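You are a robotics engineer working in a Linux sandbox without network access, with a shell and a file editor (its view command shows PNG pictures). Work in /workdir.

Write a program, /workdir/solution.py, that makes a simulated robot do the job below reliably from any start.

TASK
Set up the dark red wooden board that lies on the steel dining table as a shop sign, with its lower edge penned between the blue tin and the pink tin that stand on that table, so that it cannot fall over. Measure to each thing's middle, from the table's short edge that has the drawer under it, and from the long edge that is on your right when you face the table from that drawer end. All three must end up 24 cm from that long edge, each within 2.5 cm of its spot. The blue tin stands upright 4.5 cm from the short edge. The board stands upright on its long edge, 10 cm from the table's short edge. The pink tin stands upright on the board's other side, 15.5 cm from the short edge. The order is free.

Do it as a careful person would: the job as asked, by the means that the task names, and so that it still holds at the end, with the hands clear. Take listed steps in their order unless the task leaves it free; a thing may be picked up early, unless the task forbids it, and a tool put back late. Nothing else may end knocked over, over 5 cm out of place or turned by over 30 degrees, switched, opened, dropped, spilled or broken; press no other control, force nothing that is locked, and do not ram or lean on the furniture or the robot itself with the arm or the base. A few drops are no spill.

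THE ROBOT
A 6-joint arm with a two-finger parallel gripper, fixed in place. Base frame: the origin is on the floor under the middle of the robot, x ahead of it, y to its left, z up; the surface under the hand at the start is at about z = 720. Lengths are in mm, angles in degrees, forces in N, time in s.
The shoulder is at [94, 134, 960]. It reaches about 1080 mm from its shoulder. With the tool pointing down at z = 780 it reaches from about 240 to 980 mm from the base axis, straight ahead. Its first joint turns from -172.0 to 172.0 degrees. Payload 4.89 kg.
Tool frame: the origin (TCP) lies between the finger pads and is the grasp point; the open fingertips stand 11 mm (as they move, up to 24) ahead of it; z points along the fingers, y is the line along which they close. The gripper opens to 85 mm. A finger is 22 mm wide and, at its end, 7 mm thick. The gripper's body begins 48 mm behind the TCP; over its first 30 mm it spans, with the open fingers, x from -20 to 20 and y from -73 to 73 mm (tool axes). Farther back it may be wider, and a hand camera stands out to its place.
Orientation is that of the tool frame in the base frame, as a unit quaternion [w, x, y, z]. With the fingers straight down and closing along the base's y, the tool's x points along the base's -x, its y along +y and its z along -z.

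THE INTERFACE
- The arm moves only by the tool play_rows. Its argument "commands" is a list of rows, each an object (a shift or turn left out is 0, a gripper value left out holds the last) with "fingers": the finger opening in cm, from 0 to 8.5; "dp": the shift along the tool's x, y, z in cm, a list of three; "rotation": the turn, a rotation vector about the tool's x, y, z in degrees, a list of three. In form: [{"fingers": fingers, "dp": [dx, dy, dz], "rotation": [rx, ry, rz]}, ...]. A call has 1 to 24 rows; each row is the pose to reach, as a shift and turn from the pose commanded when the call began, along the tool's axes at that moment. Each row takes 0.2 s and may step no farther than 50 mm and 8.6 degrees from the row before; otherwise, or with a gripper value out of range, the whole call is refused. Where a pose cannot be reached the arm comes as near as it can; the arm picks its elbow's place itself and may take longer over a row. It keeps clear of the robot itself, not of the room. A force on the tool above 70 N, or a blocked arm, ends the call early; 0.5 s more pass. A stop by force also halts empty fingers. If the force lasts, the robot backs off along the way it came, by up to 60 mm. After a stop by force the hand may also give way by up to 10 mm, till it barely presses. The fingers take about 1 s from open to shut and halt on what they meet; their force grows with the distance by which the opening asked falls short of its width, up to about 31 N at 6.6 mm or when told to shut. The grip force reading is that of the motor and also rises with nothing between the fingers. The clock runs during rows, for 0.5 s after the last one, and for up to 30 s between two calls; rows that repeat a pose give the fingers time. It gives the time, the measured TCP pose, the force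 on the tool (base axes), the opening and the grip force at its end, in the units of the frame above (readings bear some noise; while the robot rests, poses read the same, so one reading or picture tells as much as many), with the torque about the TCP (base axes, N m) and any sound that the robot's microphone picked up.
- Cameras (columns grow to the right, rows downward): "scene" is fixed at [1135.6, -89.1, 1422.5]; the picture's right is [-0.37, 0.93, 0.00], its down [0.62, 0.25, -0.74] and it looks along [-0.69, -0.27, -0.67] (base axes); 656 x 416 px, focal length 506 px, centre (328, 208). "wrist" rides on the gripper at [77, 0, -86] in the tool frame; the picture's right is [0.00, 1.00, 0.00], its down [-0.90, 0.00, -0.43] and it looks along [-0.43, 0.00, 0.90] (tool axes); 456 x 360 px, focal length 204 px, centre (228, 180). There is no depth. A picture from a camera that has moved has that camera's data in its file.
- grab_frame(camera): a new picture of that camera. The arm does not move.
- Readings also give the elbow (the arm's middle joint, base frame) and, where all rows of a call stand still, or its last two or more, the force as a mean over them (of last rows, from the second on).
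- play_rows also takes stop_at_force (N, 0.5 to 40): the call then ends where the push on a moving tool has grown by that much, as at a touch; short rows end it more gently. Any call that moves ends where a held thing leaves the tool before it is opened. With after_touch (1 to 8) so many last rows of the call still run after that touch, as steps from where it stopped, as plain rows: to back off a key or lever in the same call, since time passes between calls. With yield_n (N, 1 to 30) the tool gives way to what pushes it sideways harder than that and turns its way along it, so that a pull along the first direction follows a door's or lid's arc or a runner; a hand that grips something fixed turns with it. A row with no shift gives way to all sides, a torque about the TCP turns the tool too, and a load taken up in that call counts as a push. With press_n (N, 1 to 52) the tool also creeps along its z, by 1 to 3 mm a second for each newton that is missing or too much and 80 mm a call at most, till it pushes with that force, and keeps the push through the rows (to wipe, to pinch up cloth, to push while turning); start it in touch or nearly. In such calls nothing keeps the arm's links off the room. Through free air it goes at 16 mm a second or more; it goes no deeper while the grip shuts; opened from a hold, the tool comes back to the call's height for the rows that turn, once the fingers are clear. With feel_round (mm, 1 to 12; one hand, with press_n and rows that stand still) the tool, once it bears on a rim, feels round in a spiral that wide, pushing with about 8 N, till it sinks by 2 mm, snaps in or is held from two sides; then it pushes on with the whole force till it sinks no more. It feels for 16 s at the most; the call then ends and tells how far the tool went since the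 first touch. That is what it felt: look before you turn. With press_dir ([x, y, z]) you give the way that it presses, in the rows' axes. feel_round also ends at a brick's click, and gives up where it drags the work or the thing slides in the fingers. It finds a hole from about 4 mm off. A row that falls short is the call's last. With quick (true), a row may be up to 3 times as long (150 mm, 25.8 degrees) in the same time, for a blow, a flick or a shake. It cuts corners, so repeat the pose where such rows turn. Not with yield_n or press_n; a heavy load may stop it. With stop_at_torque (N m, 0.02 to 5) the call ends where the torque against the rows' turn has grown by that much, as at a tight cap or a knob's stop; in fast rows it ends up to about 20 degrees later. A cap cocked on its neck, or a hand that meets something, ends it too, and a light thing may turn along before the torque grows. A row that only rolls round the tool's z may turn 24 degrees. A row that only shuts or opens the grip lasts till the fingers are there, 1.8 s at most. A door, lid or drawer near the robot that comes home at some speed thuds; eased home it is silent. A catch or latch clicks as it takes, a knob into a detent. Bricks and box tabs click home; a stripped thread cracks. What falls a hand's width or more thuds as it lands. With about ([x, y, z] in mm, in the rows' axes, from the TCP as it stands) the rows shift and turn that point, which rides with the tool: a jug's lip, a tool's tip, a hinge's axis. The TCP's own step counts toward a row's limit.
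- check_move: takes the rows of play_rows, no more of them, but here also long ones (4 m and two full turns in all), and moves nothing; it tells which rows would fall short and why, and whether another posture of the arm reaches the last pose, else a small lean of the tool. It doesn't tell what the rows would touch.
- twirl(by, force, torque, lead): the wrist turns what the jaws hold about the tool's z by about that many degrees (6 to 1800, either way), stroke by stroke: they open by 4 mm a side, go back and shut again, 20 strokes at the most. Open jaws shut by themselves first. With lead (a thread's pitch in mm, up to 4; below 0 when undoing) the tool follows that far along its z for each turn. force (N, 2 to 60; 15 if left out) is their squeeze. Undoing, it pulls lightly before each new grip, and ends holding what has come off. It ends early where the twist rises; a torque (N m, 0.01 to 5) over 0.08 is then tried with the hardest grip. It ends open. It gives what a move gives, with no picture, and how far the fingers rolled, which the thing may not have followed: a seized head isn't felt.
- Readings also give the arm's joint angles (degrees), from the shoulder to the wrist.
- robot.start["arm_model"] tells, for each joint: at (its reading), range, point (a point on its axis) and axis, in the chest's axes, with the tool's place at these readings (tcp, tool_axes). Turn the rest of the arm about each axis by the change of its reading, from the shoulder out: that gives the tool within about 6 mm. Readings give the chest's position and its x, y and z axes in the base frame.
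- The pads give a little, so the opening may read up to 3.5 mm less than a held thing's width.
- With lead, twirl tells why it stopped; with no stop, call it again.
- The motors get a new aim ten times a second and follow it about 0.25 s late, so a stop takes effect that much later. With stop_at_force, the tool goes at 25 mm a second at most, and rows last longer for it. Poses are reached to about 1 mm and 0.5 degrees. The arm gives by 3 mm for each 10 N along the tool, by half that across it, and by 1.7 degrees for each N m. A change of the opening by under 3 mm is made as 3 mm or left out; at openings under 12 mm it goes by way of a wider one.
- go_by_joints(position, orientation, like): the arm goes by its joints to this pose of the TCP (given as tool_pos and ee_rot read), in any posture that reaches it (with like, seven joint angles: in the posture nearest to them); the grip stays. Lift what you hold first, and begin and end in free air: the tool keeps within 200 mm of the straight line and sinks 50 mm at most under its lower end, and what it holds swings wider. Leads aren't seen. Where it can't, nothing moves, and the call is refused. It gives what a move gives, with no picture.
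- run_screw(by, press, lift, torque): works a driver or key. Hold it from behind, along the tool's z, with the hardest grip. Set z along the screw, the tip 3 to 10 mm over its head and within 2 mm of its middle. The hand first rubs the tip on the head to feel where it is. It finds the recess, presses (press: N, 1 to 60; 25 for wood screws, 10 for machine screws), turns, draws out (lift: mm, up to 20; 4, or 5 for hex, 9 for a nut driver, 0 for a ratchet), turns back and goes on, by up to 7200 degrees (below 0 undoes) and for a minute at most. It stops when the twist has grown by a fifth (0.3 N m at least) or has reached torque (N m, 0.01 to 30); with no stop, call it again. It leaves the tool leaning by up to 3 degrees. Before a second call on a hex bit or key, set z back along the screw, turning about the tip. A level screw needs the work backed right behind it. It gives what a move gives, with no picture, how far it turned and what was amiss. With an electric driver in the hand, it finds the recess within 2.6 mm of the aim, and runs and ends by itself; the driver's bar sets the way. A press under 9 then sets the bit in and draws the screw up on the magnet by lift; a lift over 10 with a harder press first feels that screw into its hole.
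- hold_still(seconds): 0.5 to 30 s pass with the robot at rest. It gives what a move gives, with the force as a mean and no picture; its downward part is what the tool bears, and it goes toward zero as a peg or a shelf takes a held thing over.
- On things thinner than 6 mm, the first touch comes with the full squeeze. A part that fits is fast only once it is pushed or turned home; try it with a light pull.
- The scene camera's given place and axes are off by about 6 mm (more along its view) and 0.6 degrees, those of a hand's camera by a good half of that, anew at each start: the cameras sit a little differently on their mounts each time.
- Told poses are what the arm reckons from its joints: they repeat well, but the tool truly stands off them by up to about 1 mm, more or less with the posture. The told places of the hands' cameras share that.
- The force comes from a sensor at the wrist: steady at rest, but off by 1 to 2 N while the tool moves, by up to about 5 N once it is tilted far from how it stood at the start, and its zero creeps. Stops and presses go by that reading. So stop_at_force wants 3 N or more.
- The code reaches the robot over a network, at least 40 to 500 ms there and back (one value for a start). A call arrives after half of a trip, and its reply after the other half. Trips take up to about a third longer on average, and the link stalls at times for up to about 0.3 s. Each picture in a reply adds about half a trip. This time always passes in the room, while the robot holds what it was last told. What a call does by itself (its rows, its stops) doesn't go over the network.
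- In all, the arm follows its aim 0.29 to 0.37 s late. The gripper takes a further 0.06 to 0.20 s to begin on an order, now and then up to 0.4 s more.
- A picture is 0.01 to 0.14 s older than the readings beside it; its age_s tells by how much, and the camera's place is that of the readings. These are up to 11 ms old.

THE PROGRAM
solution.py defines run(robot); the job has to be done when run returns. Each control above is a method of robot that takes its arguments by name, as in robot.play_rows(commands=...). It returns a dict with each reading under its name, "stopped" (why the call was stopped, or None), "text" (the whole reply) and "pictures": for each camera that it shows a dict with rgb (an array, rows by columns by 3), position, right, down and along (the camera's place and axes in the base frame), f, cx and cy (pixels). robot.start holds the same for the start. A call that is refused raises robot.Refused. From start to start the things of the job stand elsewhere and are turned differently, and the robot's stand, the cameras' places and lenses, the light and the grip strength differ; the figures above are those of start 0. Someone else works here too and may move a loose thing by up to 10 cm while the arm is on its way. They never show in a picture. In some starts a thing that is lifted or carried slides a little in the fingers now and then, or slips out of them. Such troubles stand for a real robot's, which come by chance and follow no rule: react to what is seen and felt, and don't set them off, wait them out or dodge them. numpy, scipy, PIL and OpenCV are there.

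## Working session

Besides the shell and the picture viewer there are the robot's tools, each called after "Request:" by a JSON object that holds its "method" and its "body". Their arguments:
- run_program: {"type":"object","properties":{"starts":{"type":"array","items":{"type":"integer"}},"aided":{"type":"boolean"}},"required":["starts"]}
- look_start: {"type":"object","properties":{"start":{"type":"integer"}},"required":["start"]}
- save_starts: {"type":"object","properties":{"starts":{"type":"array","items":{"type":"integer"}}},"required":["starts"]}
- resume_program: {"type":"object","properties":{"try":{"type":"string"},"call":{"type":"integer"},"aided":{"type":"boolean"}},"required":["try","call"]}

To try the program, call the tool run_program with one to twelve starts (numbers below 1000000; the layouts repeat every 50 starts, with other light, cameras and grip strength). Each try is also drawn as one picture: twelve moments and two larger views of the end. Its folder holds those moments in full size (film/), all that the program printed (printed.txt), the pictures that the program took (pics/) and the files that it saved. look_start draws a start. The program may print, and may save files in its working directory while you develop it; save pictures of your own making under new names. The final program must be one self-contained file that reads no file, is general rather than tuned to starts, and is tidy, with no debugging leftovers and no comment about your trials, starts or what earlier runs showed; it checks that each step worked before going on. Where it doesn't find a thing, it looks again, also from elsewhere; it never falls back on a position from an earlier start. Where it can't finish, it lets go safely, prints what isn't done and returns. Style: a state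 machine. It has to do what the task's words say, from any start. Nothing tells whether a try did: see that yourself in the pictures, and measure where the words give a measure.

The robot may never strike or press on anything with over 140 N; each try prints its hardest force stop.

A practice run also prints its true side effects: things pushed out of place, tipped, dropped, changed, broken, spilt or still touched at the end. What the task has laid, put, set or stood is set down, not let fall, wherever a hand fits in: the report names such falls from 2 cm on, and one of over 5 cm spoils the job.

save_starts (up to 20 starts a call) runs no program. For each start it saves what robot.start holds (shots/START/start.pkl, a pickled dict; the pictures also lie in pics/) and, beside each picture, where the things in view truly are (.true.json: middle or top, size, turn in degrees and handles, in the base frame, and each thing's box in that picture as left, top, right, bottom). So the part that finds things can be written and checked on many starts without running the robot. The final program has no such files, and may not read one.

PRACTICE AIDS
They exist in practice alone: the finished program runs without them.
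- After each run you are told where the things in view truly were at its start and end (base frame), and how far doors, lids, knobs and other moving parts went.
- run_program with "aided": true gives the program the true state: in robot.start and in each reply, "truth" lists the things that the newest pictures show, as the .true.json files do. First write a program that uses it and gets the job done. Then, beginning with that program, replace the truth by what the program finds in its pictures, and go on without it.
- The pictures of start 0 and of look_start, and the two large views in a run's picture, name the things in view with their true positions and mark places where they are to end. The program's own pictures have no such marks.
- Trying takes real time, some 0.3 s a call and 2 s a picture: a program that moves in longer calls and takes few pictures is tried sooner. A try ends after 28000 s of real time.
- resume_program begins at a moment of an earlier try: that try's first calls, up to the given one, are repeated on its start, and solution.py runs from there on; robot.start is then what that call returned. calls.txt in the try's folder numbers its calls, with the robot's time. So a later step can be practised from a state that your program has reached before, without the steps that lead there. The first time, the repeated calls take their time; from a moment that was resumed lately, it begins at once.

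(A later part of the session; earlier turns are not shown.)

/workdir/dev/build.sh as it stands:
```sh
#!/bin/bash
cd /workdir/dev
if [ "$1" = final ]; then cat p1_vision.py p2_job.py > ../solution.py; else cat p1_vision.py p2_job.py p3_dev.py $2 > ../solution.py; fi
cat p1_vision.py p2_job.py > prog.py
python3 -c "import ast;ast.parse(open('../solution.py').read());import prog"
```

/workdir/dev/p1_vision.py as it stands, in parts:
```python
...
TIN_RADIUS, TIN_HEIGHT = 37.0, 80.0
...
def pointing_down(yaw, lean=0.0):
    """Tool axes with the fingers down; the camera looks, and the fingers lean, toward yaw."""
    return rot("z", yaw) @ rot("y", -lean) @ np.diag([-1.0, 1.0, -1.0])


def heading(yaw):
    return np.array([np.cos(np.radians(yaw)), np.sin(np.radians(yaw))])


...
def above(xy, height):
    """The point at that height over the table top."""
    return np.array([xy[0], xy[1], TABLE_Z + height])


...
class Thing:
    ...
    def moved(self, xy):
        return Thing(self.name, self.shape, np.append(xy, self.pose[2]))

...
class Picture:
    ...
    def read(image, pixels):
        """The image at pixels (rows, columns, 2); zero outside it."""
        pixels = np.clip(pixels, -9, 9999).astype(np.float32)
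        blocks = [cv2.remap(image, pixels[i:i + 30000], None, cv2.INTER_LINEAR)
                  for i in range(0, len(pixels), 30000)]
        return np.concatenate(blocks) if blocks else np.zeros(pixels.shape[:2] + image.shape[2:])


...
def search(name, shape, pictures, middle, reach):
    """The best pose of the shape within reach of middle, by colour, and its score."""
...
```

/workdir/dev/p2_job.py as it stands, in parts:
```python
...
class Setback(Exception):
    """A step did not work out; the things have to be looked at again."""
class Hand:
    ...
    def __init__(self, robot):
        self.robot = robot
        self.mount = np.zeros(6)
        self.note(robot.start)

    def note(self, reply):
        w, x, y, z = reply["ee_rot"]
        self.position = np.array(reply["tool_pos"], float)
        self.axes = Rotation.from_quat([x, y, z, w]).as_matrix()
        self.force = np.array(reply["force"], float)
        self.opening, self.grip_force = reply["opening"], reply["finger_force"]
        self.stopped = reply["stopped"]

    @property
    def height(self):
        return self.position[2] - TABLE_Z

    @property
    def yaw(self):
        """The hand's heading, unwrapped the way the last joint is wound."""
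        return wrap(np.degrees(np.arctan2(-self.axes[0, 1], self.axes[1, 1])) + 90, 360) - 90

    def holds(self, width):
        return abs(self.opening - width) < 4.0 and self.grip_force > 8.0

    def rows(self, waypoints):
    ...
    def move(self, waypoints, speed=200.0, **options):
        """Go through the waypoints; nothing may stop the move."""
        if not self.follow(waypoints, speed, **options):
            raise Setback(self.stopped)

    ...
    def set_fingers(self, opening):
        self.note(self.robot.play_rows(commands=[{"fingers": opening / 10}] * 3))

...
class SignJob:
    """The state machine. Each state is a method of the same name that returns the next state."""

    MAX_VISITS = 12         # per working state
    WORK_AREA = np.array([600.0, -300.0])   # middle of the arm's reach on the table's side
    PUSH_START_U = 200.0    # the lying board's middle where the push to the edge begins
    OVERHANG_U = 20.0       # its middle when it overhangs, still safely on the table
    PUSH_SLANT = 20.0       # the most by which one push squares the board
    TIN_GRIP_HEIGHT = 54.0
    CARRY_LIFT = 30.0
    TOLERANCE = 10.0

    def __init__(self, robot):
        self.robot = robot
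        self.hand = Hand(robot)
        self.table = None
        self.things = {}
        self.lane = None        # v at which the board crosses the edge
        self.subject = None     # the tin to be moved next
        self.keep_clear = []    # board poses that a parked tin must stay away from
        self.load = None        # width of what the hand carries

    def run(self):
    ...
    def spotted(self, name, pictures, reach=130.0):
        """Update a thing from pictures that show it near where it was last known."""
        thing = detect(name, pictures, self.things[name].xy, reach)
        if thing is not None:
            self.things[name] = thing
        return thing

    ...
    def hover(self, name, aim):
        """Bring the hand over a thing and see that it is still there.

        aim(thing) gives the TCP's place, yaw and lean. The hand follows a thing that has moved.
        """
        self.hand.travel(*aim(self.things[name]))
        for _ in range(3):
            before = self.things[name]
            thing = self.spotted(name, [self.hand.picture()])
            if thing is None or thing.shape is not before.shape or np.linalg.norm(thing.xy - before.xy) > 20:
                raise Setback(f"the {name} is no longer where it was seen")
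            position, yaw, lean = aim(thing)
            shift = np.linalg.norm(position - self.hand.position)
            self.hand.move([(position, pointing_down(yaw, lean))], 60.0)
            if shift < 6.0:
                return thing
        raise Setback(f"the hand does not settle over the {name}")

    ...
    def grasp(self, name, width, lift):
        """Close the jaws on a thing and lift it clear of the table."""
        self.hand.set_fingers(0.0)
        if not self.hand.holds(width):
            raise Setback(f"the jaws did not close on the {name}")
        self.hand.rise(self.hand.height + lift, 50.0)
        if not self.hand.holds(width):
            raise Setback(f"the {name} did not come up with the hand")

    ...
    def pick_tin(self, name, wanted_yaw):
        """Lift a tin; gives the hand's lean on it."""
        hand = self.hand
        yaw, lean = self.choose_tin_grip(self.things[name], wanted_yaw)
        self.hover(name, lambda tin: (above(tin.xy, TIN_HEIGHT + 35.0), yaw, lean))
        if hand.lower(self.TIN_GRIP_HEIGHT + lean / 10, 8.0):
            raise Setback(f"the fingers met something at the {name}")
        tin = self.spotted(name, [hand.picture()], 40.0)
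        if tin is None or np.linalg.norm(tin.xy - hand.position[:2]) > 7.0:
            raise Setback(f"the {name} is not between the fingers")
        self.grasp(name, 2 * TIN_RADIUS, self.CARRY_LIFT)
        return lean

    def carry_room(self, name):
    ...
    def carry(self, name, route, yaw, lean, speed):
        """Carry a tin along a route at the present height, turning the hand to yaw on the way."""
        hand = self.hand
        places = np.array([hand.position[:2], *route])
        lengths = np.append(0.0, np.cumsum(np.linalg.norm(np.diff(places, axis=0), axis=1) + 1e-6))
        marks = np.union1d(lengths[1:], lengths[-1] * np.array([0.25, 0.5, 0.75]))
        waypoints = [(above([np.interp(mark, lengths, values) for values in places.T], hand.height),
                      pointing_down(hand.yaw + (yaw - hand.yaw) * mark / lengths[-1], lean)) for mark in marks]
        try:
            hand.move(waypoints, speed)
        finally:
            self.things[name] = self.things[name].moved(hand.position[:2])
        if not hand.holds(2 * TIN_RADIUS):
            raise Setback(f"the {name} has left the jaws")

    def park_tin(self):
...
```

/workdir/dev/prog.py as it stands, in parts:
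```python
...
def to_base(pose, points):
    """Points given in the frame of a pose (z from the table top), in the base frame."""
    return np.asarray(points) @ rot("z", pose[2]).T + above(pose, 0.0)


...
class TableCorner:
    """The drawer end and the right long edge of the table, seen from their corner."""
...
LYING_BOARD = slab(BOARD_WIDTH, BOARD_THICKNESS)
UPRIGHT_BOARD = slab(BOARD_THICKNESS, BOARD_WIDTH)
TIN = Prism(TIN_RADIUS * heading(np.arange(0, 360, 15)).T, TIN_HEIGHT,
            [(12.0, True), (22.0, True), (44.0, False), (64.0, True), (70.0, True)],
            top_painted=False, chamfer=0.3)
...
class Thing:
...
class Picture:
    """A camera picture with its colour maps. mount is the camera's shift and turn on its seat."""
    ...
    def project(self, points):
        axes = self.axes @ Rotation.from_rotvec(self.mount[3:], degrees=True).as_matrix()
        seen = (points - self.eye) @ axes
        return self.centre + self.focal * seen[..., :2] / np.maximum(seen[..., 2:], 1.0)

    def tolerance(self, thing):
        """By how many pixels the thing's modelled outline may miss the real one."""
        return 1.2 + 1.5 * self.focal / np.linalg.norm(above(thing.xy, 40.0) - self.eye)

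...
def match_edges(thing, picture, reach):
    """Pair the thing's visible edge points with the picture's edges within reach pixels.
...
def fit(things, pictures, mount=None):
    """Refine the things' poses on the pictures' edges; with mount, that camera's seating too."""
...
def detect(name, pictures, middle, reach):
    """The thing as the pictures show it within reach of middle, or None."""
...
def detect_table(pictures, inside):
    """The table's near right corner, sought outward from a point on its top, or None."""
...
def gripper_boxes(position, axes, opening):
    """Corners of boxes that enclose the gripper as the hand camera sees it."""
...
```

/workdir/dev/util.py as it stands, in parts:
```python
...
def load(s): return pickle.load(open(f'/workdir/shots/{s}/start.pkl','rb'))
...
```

```bash
cd /workdir/dev && cat > t4.py <<'E'
import pickle,sys,glob,numpy as np
from prog import *
np.set_printoptions(precision=1,suppress=True,linewidth=200)
NM={'board':'altar tablet','blue tin':'sardines tin','pink tin':'lychees tin'}
def tr(v,n):
    for t in v['truth']:
        if t['name']==n: return t
for r in sorted(sum([glob.glob('../runs/'+a+'*') for a in sys.argv[1:]],[])):
    L=[v for v in pickle.load(open(r+'/views.pkl','rb')) if v['cam']=='wrist']
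    mount=np.zeros(6)
    Ps=[Picture(v['pic'],mount,gripper_boxes(v['p'],v['R'],v['opening'])) for v in L]
    b0=np.array(tr(L[0],NM['board'])['centre'][:2])
    th=[detect(n,Ps[:4],b0,450) for n in NM]
    err=lambda:[t.pose-[*tr(L[3],NM[t.name])['centre'][:2],0] for t in th]
    fit(th,Ps[:4],mount)
    tb=detect_table(Ps[:4],th[0].xy); e=np.array(tr(L[3],'dining table end')['top'])-[100,240,720]
    fit(th+[tb],Ps[:5],mount); print(r[8:],mount,*err(),tb.pose-e)
    # reference: mount from true poses, all far views
    m0=mount.copy(); items=[]
    for v,P in zip(L,Ps):
        if v['p'][2]<830: continue
        for n in NM:
            t=tr(v,NM[n])
            if t is None: continue
            sh=TIN if n!='board' else (UPRIGHT_BOARD if t['centre'][2]>770 else LYING_BOARD)
            items.append((Thing(n,sh,np.array([*t['centre'][:2],0 if n!='board' else t['yaw']+90])),P))
        items.append((Thing('t',TableCorner(),e),P))
    for reach in (2.5,1.5,1):
        M=[(t,p,match_edges(t,p,reach*p.tolerance(t))) for t,p in items]
        def res(x):
            mount[:]=x
            return np.concatenate([((p.project(to_base(t.pose,a))-f)*n).sum(1)*d for t,p,(a,f,n,d) in M])
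        mount[:]=least_squares(res,mount.copy(),loss='soft_l1',f_scale=0.7).x
    print('   ref',mount)
E
python3 t4.py 009
```

```text
009_start0 [ 1.   0.4 -6.5  0.3  0.3 -0.1] [ 0.6  1.7 -0.3] [-2.3 -0.3 -0. ] [0.2 2.1 0. ] [-2.6  1.5 -0.1]
   ref [ 1.8  0.8 -4.7  0.3  0.1 -0.1]
009_start11 [-1.5  2.2 -1.8  0.3  0.1  0.1] [ 0.1  0.2 -0.3] [ 1.3 -2.1 -0. ] [ 0.1 -0.5 -0. ] [1.2 0.3 0.1]
   ref [-0.9  2.6 -2.3  0.4  0.   0.1]
009_start8 [ 0.3  0.4 -1.8  0.3 -0.   0.2] [ 2.1 -0.4 -0.3] [ 1.5 -2.5  0. ] [ 2.7 -0.2 -0. ] [-0.5 -0.8 -0.1]
   ref [ 1.3 -0.5 -0.5  0.3 -0.1  0. ]
```

```bash
cd /workdir/dev && cat > t5.py <<'E'
import pickle,sys,glob,numpy as np
from prog import *
NM={'board':'altar tablet','blue tin':'sardines tin','pink tin':'lychees tin'}
ims=[]
for r,i,name in (('009_start0',27,'pink tin'),('009_start0',15,'blue tin'),('009_start11',15,'blue tin'),('009_start8',28,'pink tin')):
    v=pickle.load(open(f'../runs/{r}/views.pkl','rb'))[i]
    P=Picture(v['pic'],v['mount'],gripper_boxes(v['p'],v['R'],v['opening']))
    c=[t for t in v['truth'] if t['name']==NM[name]][0]['centre']
    th=Thing(name,TIN,np.array([*c[:2],0.]))
    im=cv2.resize(v['pic']['rgb'],None,fx=3,fy=3,interpolation=cv2.INTER_CUBIC)
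    m=cv2.resize(P.clear,None,fx=3,fy=3)<.5; im[m]=im[m]//2+np.uint8([0,40,0])
    for col in ((0,255,0),(255,255,0)):
        pts,f,n,d=match_edges(th,P,3.)
        for q in P.project(to_base(th.pose,pts)): cv2.circle(im,(int(3*q[0]+1.5),int(3*q[1]+1.5)),2,col,-1)
        fit([th],[P])
    ims.append(im[380:,340:1030])
cv2.imwrite('../pics/t.png',np.vstack([np.hstack(ims[:2]),np.hstack(ims[2:])])[...,::-1])
E
python3 t5.py
```

```text
(no output)
```

View /workdir/pics/t.png

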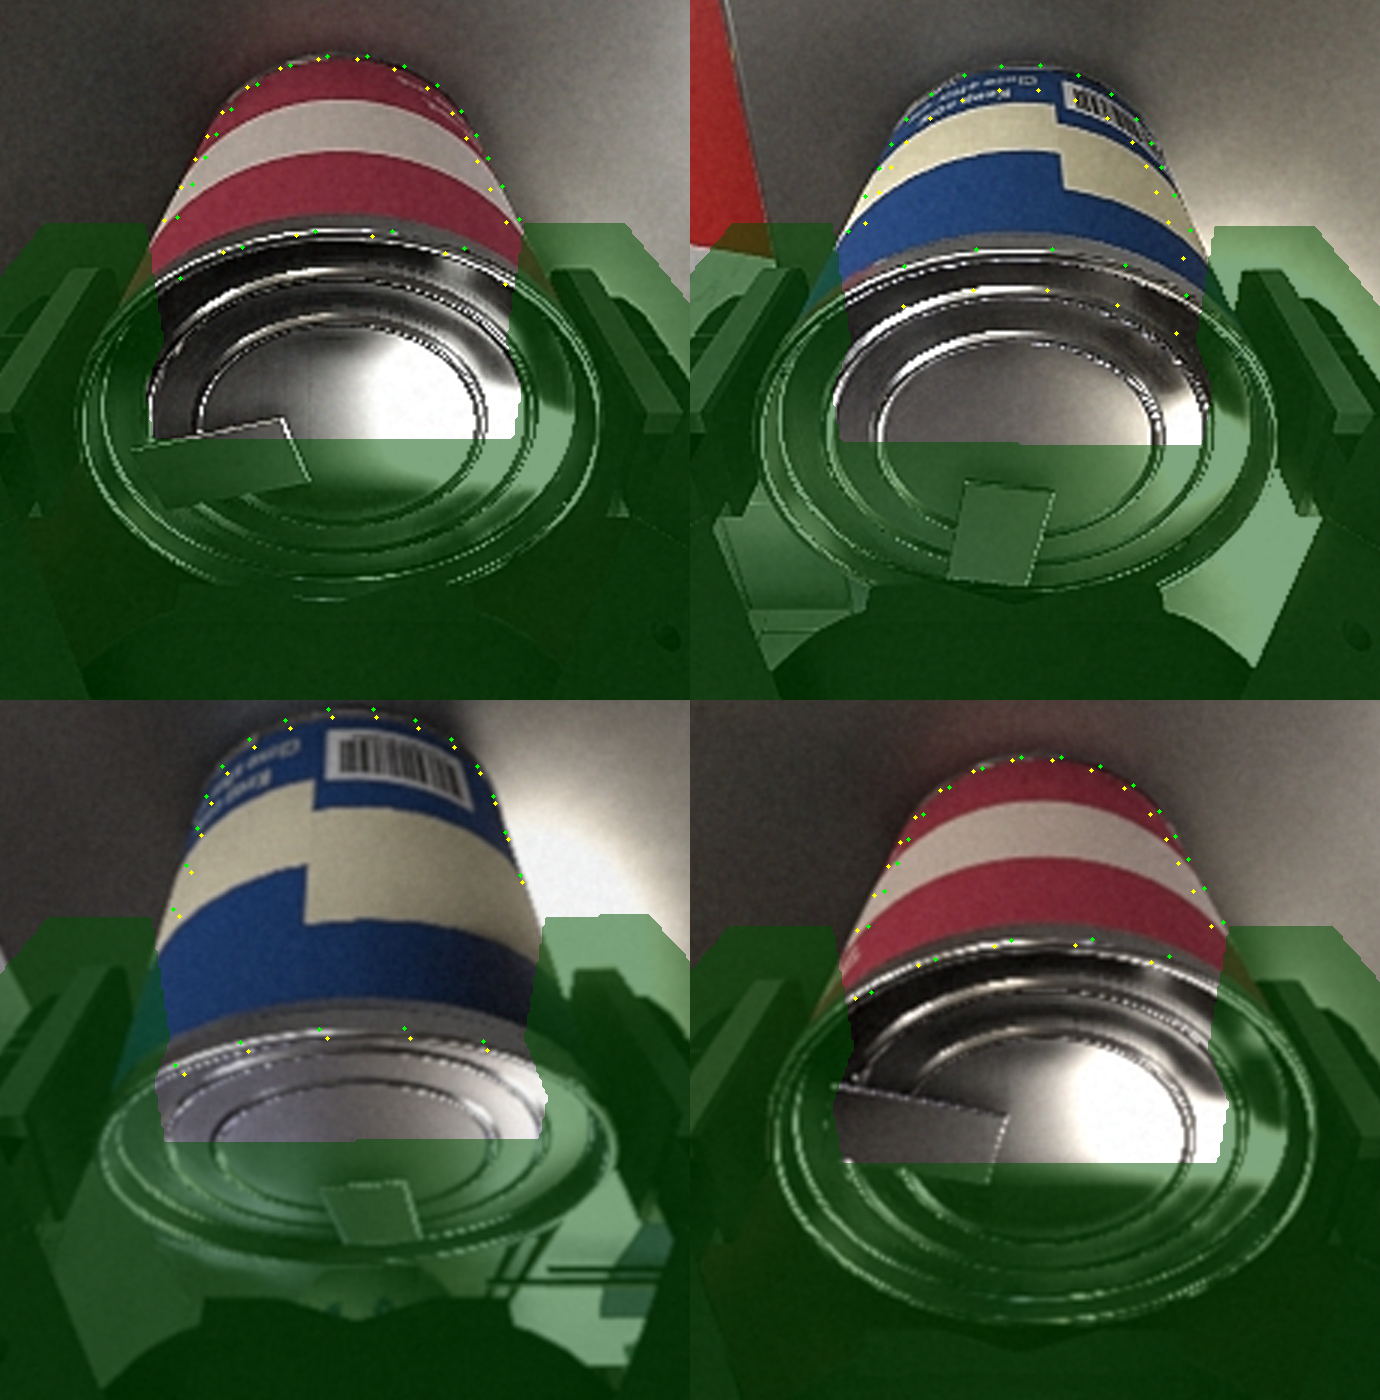

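```bash
cd /workdir/dev && python3 - <<'E'
s=open('p2_job.py').read()
def rep(old,new):
    global s
    assert s.count(old)==1,(s.count(old),old)
    s=s.replace(old,new)
rep('''        self.mount = np.zeros(6)
        self.note(robot.start)
''','''        self.mount = np.zeros(6)
        self.tare = 0.0     # the vertical force on the empty hand
        self.note(robot.start)
''')
rep('''    def holds(self, width):''','''    @property
    def load(self):
        return self.tare - self.force[2]

    def holds(self, width):''')
rep('''        self.load = None        # width of what the hand carries
''','')
rep('''    CARRY_LIFT = 30.0
''','''    CARRY_LIFT = 30.0
    LEAST_TIN_WEIGHT = 2.0  # N
''')
rep('''        """Close the jaws on a thing and lift it clear of the table."""
        self.hand.set_fingers(0.0)
''','''        """Close the jaws on a thing and lift it clear of the table."""
        self.hand.tare = self.hand.force[2]
        self.hand.set_fingers(0.0)
''')
rep('''        tin = self.spotted(name, [hand.picture()], 40.0)
        if tin is None or np.linalg.norm(tin.xy - hand.position[:2]) > 7.0:
            raise Setback(f"the {name} is not between the fingers")
        self.grasp(name, 2 * TIN_RADIUS, self.CARRY_LIFT)
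        return lean
''','''        self.check_seat(name, 0.0)
        self.grasp(name, 2 * TIN_RADIUS, self.CARRY_LIFT)
        self.check_hold(name)
        return lean

    def check_seat(self, name, lift):
        """See that a tin, that far over the table, is centred between the fingers."""
        hand, picture = self.hand, self.hand.picture()
        picture.origin[2] -= lift
        tin, score = search(name, TIN, [picture], hand.position, 40.0)
        if score < 0.35 or abs((tin.xy - hand.position[:2]) @ heading(hand.yaw)) > 7.0:
            raise Setback(f"the {name} does not sit well between the fingers")

    def check_hold(self, name):
        """Feel that a tin still hangs in the jaws."""
        if not self.hand.holds(2 * TIN_RADIUS) or self.hand.load < self.LEAST_TIN_WEIGHT:
            raise Setback(f"the {name} has slipped")
''')
rep('''        """Carry a tin along a route at the present height, turning the hand to yaw on the way."""
        hand = self.hand
        places = np.array([hand.position[:2], *route])
        lengths = np.append(0.0, np.cumsum(np.linalg.norm(np.diff(places, axis=0), axis=1) + 1e-6))
        marks = np.union1d(lengths[1:], lengths[-1] * np.array([0.25, 0.5, 0.75]))
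        waypoints = [(above([np.interp(mark, lengths, values) for values in places.T], hand.height),
                      pointing_down(hand.yaw + (yaw - hand.yaw) * mark / lengths[-1], lean)) for mark in marks]
        try:
            hand.move(waypoints, speed)
        finally:
            self.things[name] = self.things[name].moved(hand.position[:2])
        if not hand.holds(2 * TIN_RADIUS):
            raise Setback(f"the {name} has left the jaws")
''','''        """Carry a tin along a route in short legs, turning the hand to yaw on the way."""
        hand = self.hand
        places, height, first_yaw = np.array([hand.position[:2], *route]), hand.height, hand.yaw
        lengths = np.append(0.0, np.cumsum(np.linalg.norm(np.diff(places, axis=0), axis=1) + 1e-6))
        shares = lengths / lengths[-1]
        legs = int(max(lengths[-1] / 130.0, abs(yaw - first_yaw) / 60.0)) + 1
        for first, last in zip(np.arange(legs) / legs, np.arange(1, legs + 1) / legs):
            marks = [*shares[(first < shares) & (shares < last)], last]
            try:
                hand.move([(above([np.interp(mark, shares, values) for values in places.T], height),
                            pointing_down(first_yaw + mark * (yaw - first_yaw), lean))
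                           for mark in marks], speed)
            finally:
                self.things[name] = self.things[name].moved(hand.position[:2])
            self.check_hold(name)
''')
rep('''        hand.picture()
        self.carry(name, [beside], yaw, lean, 60.0)
        hand.picture()
        self.carry(name, [goal], yaw, lean, 25.0)
''','''        self.check_seat(name, self.CARRY_LIFT)
        self.carry(name, [beside], yaw, lean, 60.0)
        self.carry(name, [goal], yaw, lean, 25.0)
''')
open('p2_job.py','w').write(s)
E
./build.sh dev
```

```text
(no output)
```

Request:
{"method": "run_program", "body": {"starts": [16,12,14,26,5,2,7,21,25,28,58,50], "aided": true}}

```text
start 16: the program ran to its end; ended at 174 s after 97 calls; force stops 0; side effects: none; picture: runs/010_start16/film.png
truly, at the start (base frame, mm): sardines tin middle [817.0, -457.0, 760.0], turned 101.0 degrees; dining table end top [480.0, -270.0, 720.0], turned -90.0 degrees; altar tablet middle [797.0, -150.0, 731.0], turned -90.0 degrees; lychees tin middle [862.0, 113.0, 760.0], turned 149.0 degrees; used rice bowl middle [560.0, 70.0, 747.0], turned -90.0 degrees; table drawer middle [542.0, -150.0, 623.0], slid to 0.0 (shut 0.0, open 255.0)
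truly, at the end (base frame, mm): sardines tin middle [424.0, -271.0, 760.0], turned 101.0 degrees; dining table end top [480.0, -270.0, 720.0], turned -90.0 degrees; altar tablet middle [480.0, -271.0, 782.0], turned -90.0 degrees; lychees tin middle [537.0, -270.0, 760.0], turned 120.0 degrees; table drawer middle [542.0, -150.0, 623.0], slid to 0.0 (shut 0.0, open 255.0); used rice bowl middle [560.0, 70.0, 747.0], turned -90.0 degrees
truly, parts that move: table drawer slides from 0 (shut) to 255 (open) mm: 0 at the start, 0 to 0 on the way, 0 at the end
The board stands between the two tins.
survey@0 drag_board@21 push_board@40 raise_board@59 place_tin@86 place_tin@127 inspect@167
table [ 380.6 -510.1    0. ] mount [-0.9  1.2 -4.   0.4  0.1 -0. ] lane 240.0

start 12: the program ran to its end; ended at 205 s after 106 calls; force stops 0; side effects: none; picture: runs/010_start12/film.png
truly, at the start (base frame, mm): sardines tin middle [713.0, -643.0, 760.0], turned 78.0 degrees; dining table end top [380.0, -470.0, 720.0], turned -90.0 degrees; altar tablet middle [697.0, -350.0, 731.0], turned -90.0 degrees; lychees tin middle [761.0, -134.0, 760.0], turned -64.0 degrees
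truly, at the end (base frame, mm): sardines tin middle [322.0, -471.0, 760.0], turned 79.0 degrees; dining table end top [380.0, -470.0, 720.0], turned -90.0 degrees; altar tablet middle [379.0, -470.0, 782.0], turned -90.0 degrees; lychees tin middle [433.0, -471.0, 760.0], turned -64.0 degrees; table drawer middle [441.0, -350.0, 623.0], slid to 0.0 (shut 0.0, open 255.0); used rice bowl middle [460.0, -130.0, 747.0], turned -90.0 degrees
truly, parts that move: table drawer slides from 0 (shut) to 255 (open) mm: 0 at the start, 0 to 0 on the way, 0 at the end
The board stands between the two tins.
survey@0 drag_board@24 push_board@46 raise_board@69 place_tin@99 place_tin@149 inspect@195
table [ 278.4 -710.6   -0.1] mount [-1.  -0.1  4.   0.4 -0.1  0.2] lane 240.0

start 14: the program ran to its end; ended at 241 s after 133 calls; force stops 0; side effects: none; picture: runs/010_start14/film.png
truly, at the start (base frame, mm): sardines tin middle [710.0, -660.0, 760.0], turned -102.0 degrees; dining table end top [380.0, -470.0, 720.0], turned -90.0 degrees; altar tablet middle [697.0, -350.0, 731.0], turned -90.0 degrees; lychees tin middle [744.0, -182.0, 760.0], turned -179.0 degrees; used rice bowl middle [460.0, -130.0, 747.0], turned -90.0 degrees
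truly, at the end (base frame, mm): sardines tin middle [323.0, -471.0, 760.0], turned -99.0 degrees; dining table end top [380.0, -470.0, 720.0], turned -90.0 degrees; altar tablet middle [380.0, -472.0, 782.0], turned -90.0 degrees; lychees tin middle [435.0, -471.0, 760.0], turned -174.0 degrees; table drawer middle [442.0, -350.0, 623.0], slid to 0.0 (shut 0.0, open 255.0); used rice bowl middle [460.0, -130.0, 747.0], turned -90.0 degrees
truly, parts that move: table drawer slides from 0 (shut) to 255 (open) mm: 0 at the start, 0 to 0 on the way, 0 at the end
DRAG_BOARD: the board is no longer where it was seen
PLACE_TIN: the blue tin has slipped
The board stands between the two tins.
survey@0 drag_board@22 recover@27 drag_board@41 push_board@61 raise_board@83 place_tin@111 recover@131 place_tin@148 place_tin@191 inspect@233
table [ 278.3 -710.7   -0.1] mount [-3.2  3.9 -1.3  0.3 -0.   0.5] lane 240.0

start 26: the program ran to its end; ended at 221 s after 124 calls; force stops 0; side effects: none; picture: runs/010_start26/film.png
truly, at the start (base frame, mm): sardines tin middle [780.0, -580.0, 760.0], turned 79.0 degrees; dining table end top [430.0, -420.0, 720.0], turned -90.0 degrees; altar tablet middle [747.0, -300.0, 731.0], turned -90.0 degrees; lychees tin middle [827.0, -91.0, 760.0], turned 150.0 degrees; used rice bowl middle [510.0, -80.0, 747.0], turned -90.0 degrees; table drawer middle [492.0, -300.0, 623.0], slid to 0.0 (shut 0.0, open 255.0)
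truly, at the end (base frame, mm): sardines tin middle [374.0, -420.0, 760.0], turned 81.0 degrees; dining table end top [430.0, -420.0, 720.0], turned -90.0 degrees; altar tablet middle [430.0, -420.0, 782.0], turned -90.0 degrees; lychees tin middle [489.0, -420.0, 760.0], turned 158.0 degrees; table drawer middle [492.0, -300.0, 623.0], slid to 0.0 (shut 0.0, open 255.0); used rice bowl middle [510.0, -80.0, 747.0], turned -90.0 degrees
truly, parts that move: table drawer slides from 0 (shut) to 255 (open) mm: 0 at the start, 0 to 0 on the way, 0 at the end
PLACE_TIN: the pink tin has slipped
The board stands between the two tins.
survey@0 drag_board@21 push_board@41 raise_board@62 place_tin@90 place_tin@136 recover@159 place_tin@177 inspect@212
table [ 329.2 -660.    -0. ] mount [ -1.2   2.4 -16.9   0.5  -0.    0.2] lane 240.0

start 5: the program ran to its end; ended at 201 s after 124 calls; force stops 0; side effects: none; picture: runs/010_start5/film.png
truly, at the start (base frame, mm): sardines tin middle [759.0, -609.0, 760.0], turned 100.0 degrees; dining table end top [430.0, -420.0, 720.0], turned -90.0 degrees; altar tablet middle [747.0, -300.0, 731.0], turned -90.0 degrees; lychees tin middle [777.0, 3.0, 760.0], turned -10.0 degrees; table drawer middle [492.0, -300.0, 623.0], slid to 0.0 (shut 0.0, open 255.0)
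truly, at the end (base frame, mm): sardines tin middle [373.0, -420.0, 760.0], turned 100.0 degrees; dining table end top [430.0, -420.0, 720.0], turned -90.0 degrees; altar tablet middle [430.0, -420.0, 782.0], turned -90.0 degrees; lychees tin middle [487.0, -421.0, 760.0], turned -8.0 degrees; table drawer middle [492.0, -300.0, 623.0], slid to 0.0 (shut 0.0, open 255.0); used rice bowl middle [510.0, -80.0, 747.0], turned -90.0 degrees
truly, parts that move: table drawer slides from 0 (shut) to 255 (open) mm: 0 at the start, 0 to 0 on the way, 0 at the end
PLACE_TIN: the pink tin has slipped
The board stands between the two tins.
survey@0 drag_board@21 push_board@38 raise_board@58 place_tin@84 place_tin@124 recover@146 place_tin@162 inspect@195
table [ 330.8 -660.5    0.1] mount [-0.8  3.1 -6.4 -0.   0.1 -0.1] lane 240.0

start 2: the program ran to its end; ended at 200 s after 96 calls; force stops 0; side effects: none; picture: runs/010_start2/film.png
truly, at the start (base frame, mm): sardines tin middle [700.0, -467.0, 760.0], turned -91.0 degrees; dining table end top [380.0, -420.0, 720.0], turned -90.0 degrees; altar tablet middle [697.0, -300.0, 731.0], turned -90.0 degrees; lychees tin middle [755.0, -123.0, 760.0], turned 48.0 degrees
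truly, at the end (base frame, mm): sardines tin middle [323.0, -420.0, 760.0], turned -90.0 degrees; dining table end top [380.0, -420.0, 720.0], turned -90.0 degrees; altar tablet middle [380.0, -421.0, 782.0], turned -90.0 degrees; lychees tin middle [436.0, -420.0, 760.0], turned 48.0 degrees; table drawer middle [442.0, -300.0, 623.0], slid to 0.0 (shut 0.0, open 255.0); used rice bowl middle [460.0, -80.0, 747.0], turned -90.0 degrees
truly, parts that move: table drawer slides from 0 (shut) to 255 (open) mm: 0 at the start, 0 to 0 on the way, 0 at the end
The board stands between the two tins.
survey@0 drag_board@23 push_board@45 raise_board@68 place_tin@97 place_tin@145 inspect@190
table [ 279.1 -659.9   -0.1] mount [-1.8  0.3 -5.   0.1 -0.  -0.1] lane 240.0

start 7: the program ran to its end; ended at 205 s after 118 calls; force stops 0; side effects: none; picture: runs/010_start7/film.png
truly, at the start (base frame, mm): sardines tin middle [748.0, -604.0, 760.0], turned -78.0 degrees; dining table end top [430.0, -520.0, 720.0], turned -90.0 degrees; altar tablet middle [747.0, -400.0, 731.0], turned -90.0 degrees; lychees tin middle [771.0, -254.0, 760.0], turned -62.0 degrees; table drawer middle [492.0, -400.0, 623.0], slid to 0.0 (shut 0.0, open 255.0)
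truly, at the end (base frame, mm): sardines tin middle [375.0, -522.0, 760.0], turned -78.0 degrees; dining table end top [430.0, -520.0, 720.0], turned -90.0 degrees; altar tablet middle [431.0, -520.0, 782.0], turned -90.0 degrees; lychees tin middle [490.0, -521.0, 760.0], turned -62.0 degrees; table drawer middle [492.0, -400.0, 623.0], slid to 0.0 (shut 0.0, open 255.0); used rice bowl middle [510.0, -180.0, 747.0], turned -90.0 degrees
truly, parts that move: table drawer slides from 0 (shut) to 255 (open) mm: 0 at the start, 0 to 0 on the way, 0 at the end
PLACE_TIN: the pink tin is no longer where it was seen
The board stands between the two tins.
survey@0 drag_board@22 push_board@42 raise_board@63 place_tin@90 place_tin@135 recover@142 place_tin@157 inspect@197
table [ 333.1 -761.3    0.4] mount [ 1.9  5.   1.5  0.3 -0.1  0.2] lane 240.0

start 21: the program ran to its end; ended at 196 s after 108 calls; force stops 0; side effects: none; picture: runs/010_start21/film.png
truly, at the start (base frame, mm): sardines tin middle [762.0, -601.0, 760.0], turned 173.0 degrees; dining table end top [430.0, -420.0, 720.0], turned -90.0 degrees; altar tablet middle [747.0, -300.0, 731.0], turned -90.0 degrees; lychees tin middle [780.0, -23.0, 760.0], turned -139.0 degrees; used rice bowl middle [510.0, -80.0, 747.0], turned -90.0 degrees; table drawer middle [491.0, -300.0, 623.0], slid to 0.0 (shut 0.0, open 255.0)
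truly, at the end (base frame, mm): sardines tin middle [373.0, -422.0, 760.0], turned 172.0 degrees; dining table end top [430.0, -420.0, 720.0], turned -90.0 degrees; altar tablet middle [429.0, -420.0, 782.0], turned -90.0 degrees; lychees tin middle [485.0, -423.0, 760.0], turned -138.0 degrees; table drawer middle [491.0, -300.0, 623.0], slid to 0.0 (shut 0.0, open 255.0); used rice bowl middle [510.0, -80.0, 747.0], turned -90.0 degrees
truly, parts that move: table drawer slides from 0 (shut) to 255 (open) mm: 0 at the start, 0 to 0 on the way, 0 at the end
The board stands between the two tins.
survey@0 drag_board@22 push_board@43 raise_board@65 place_tin@94 place_tin@140 inspect@184
table [ 329.1 -661.9    0.1] mount [-3.8  4.8 -5.6 -0.2  0.4 -0.1] lane 240.0

start 25: the program ran to its end; ended at 368 s after 204 calls; force stops 0; side effects: none; picture: runs/010_start25/film.png
truly, at the start (base frame, mm): sardines tin middle [725.0, -514.0, 760.0], turned 81.0 degrees; dining table end top [380.0, -470.0, 720.0], turned -90.0 degrees; altar tablet middle [697.0, -350.0, 731.0], turned -90.0 degrees; lychees tin middle [750.0, -184.0, 760.0], turned -111.0 degrees; table drawer middle [442.0, -350.0, 623.0], slid to 0.0 (shut 0.0, open 255.0); used rice bowl middle [460.0, -130.0, 747.0], turned -90.0 degrees
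truly, at the end (base frame, mm): sardines tin middle [322.0, -469.0, 760.0], turned 101.0 degrees; dining table end top [380.0, -470.0, 720.0], turned -90.0 degrees; altar tablet middle [379.0, -470.0, 782.0], turned -90.0 degrees; lychees tin middle [434.0, -469.0, 760.0], turned -114.0 degrees; table drawer middle [442.0, -350.0, 623.0], slid to 0.0 (shut 0.0, open 255.0); used rice bowl middle [460.0, -130.0, 747.0], turned -90.0 degrees
truly, parts that move: table drawer slides from 0 (shut) to 255 (open) mm: 0 at the start, 0 to 0 on the way, 0 at the end
PLACE_TIN: the blue tin has slipped
PLACE_TIN: the blue tin did not come up with the hand
RECOVER: stopped in row 7: the held thing left the tool; the commanded pose is now the measured one
PLACE_TIN: the blue tin has slipped
PLACE_TIN: the blue tin has slipped
PLACE_TIN: the blue tin is no longer where it was seen
PLACE_TIN: the blue tin is no longer where it was seen
PLACE_TIN: the blue tin is no longer where it was seen
The board stands between the two tins.
survey@0 drag_board@21 push_board@42 raise_board@63 place_tin@90 recover@107 place_tin@126 recover@140 recover@142 place_tin@159 recover@176 place_tin@192 recover@209 place_tin@225 recover@230 place_tin@244 recover@249 place_tin@262 recover@267 place_tin@280 place_tin@320 inspect@360
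table [ 278.3 -708.6   -0.2] mount [-1.3  3.2 -5.5 -0.2  0.1  0.2] lane 240.0

start 28: the program ran to its end; ended at 240 s after 141 calls; force stops 0; side effects: none; picture: runs/010_start28/film.png
truly, at the start (base frame, mm): sardines tin middle [692.0, -574.0, 760.0], turned 80.0 degrees; dining table end top [380.0, -520.0, 720.0], turned -90.0 degrees; altar tablet middle [697.0, -400.0, 731.0], turned -90.0 degrees; lychees tin middle [752.0, -245.0, 760.0], turned 111.0 degrees; table drawer middle [441.0, -400.0, 623.0], slid to 0.0 (shut 0.0, open 255.0); used rice bowl middle [460.0, -180.0, 747.0], turned -90.0 degrees
truly, at the end (base frame, mm): sardines tin middle [322.0, -521.0, 760.0], turned 87.0 degrees; dining table end top [380.0, -520.0, 720.0], turned -90.0 degrees; altar tablet middle [379.0, -521.0, 782.0], turned -90.0 degrees; lychees tin middle [434.0, -521.0, 760.0], turned 121.0 degrees; table drawer middle [441.0, -400.0, 623.0], slid to 0.0 (shut 0.0, open 255.0); used rice bowl middle [460.0, -180.0, 747.0], turned -90.0 degrees
truly, parts that move: table drawer slides from 0 (shut) to 255 (open) mm: 0 at the start, 0 to 0 on the way, 0 at the end
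DRAG_BOARD: the board is no longer where it was seen
PLACE_TIN: the blue tin has slipped
PLACE_TIN: the pink tin has slipped
The board stands between the two tins.
survey@0 drag_board@20 recover@24 drag_board@36 push_board@52 raise_board@71 place_tin@97 recover@111 place_tin@126 place_tin@165 recover@184 place_tin@200 inspect@233
table [ 278.9 -760.3   -0. ] mount [-1.8  0.2 -6.8  0.1 -0.2  0.1] lane 240.0

start 58: the program ran to its end; ended at 214 s after 105 calls; force stops 0; side effects: none; picture: runs/010_start58/film.png
truly, at the start (base frame, mm): sardines tin middle [657.0, -623.0, 760.0], turned 174.0 degrees; dining table end top [380.0, -520.0, 720.0], turned -90.0 degrees; altar tablet middle [697.0, -400.0, 731.0], turned -90.0 degrees; lychees tin middle [716.0, -182.0, 760.0], turned 160.0 degrees; used rice bowl middle [460.0, -180.0, 747.0], turned -90.0 degrees; table drawer middle [442.0, -400.0, 623.0], slid to 0.0 (shut 0.0, open 255.0)
truly, at the end (base frame, mm): sardines tin middle [321.0, -521.0, 760.0], turned 174.0 degrees; dining table end top [380.0, -520.0, 720.0], turned -90.0 degrees; altar tablet middle [379.0, -520.0, 782.0], turned -90.0 degrees; lychees tin middle [437.0, -521.0, 760.0], turned 160.0 degrees; table drawer middle [442.0, -400.0, 623.0], slid to 0.0 (shut 0.0, open 255.0); used rice bowl middle [460.0, -180.0, 747.0], turned -90.0 degrees
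truly, parts that move: table drawer slides from 0 (shut) to 255 (open) mm: 0 at the start, 0 to 0 on the way, 0 at the end
DRAG_BOARD: the board is no longer where it was seen
The board stands between the two tins.
survey@0 drag_board@23 recover@28 drag_board@42 push_board@62 raise_board@85 place_tin@114 place_tin@159 inspect@205
table [ 277.5 -760.4   -0.2] mount [ 0.3  0.4 -2.8  0.  -0.   0.1] lane 240.0

start 50: the program ran to its end; ended at 241 s after 124 calls; force stops 0; side effects: none; picture: runs/010_start50/film.png
truly, at the start (base frame, mm): sardines tin middle [720.0, -590.0, 760.0], turned 80.0 degrees; dining table end top [380.0, -420.0, 720.0], turned -90.0 degrees; altar tablet middle [697.0, -300.0, 731.0], turned -90.0 degrees; lychees tin middle [737.0, -113.0, 760.0], turned -173.0 degrees; used rice bowl middle [460.0, -80.0, 747.0], turned -90.0 degrees
truly, at the end (base frame, mm): sardines tin middle [321.0, -418.0, 760.0], turned 81.0 degrees; dining table end top [380.0, -420.0, 720.0], turned -90.0 degrees; altar tablet middle [378.0, -420.0, 782.0], turned -90.0 degrees; lychees tin middle [433.0, -419.0, 760.0], turned -163.0 degrees; table drawer middle [441.0, -300.0, 623.0], slid to 0.0 (shut 0.0, open 255.0); used rice bowl middle [460.0, -80.0, 747.0], turned -90.0 degrees
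truly, parts that move: table drawer slides from 0 (shut) to 255 (open) mm: 0 at the start, 0 to 0 on the way, 0 at the end
DRAG_BOARD: the board is no longer where it was seen
PLACE_TIN: the pink tin has slipped
The board stands between the two tins.
survey@0 drag_board@22 recover@27 drag_board@41 push_board@60 raise_board@82 place_tin@110 place_tin@155 recover@174 place_tin@192 inspect@232
table [ 277.1 -657.9   -0. ] mount [ 1.1  3.   2.4 -0.  -0.  -0.1] lane 240.0
```

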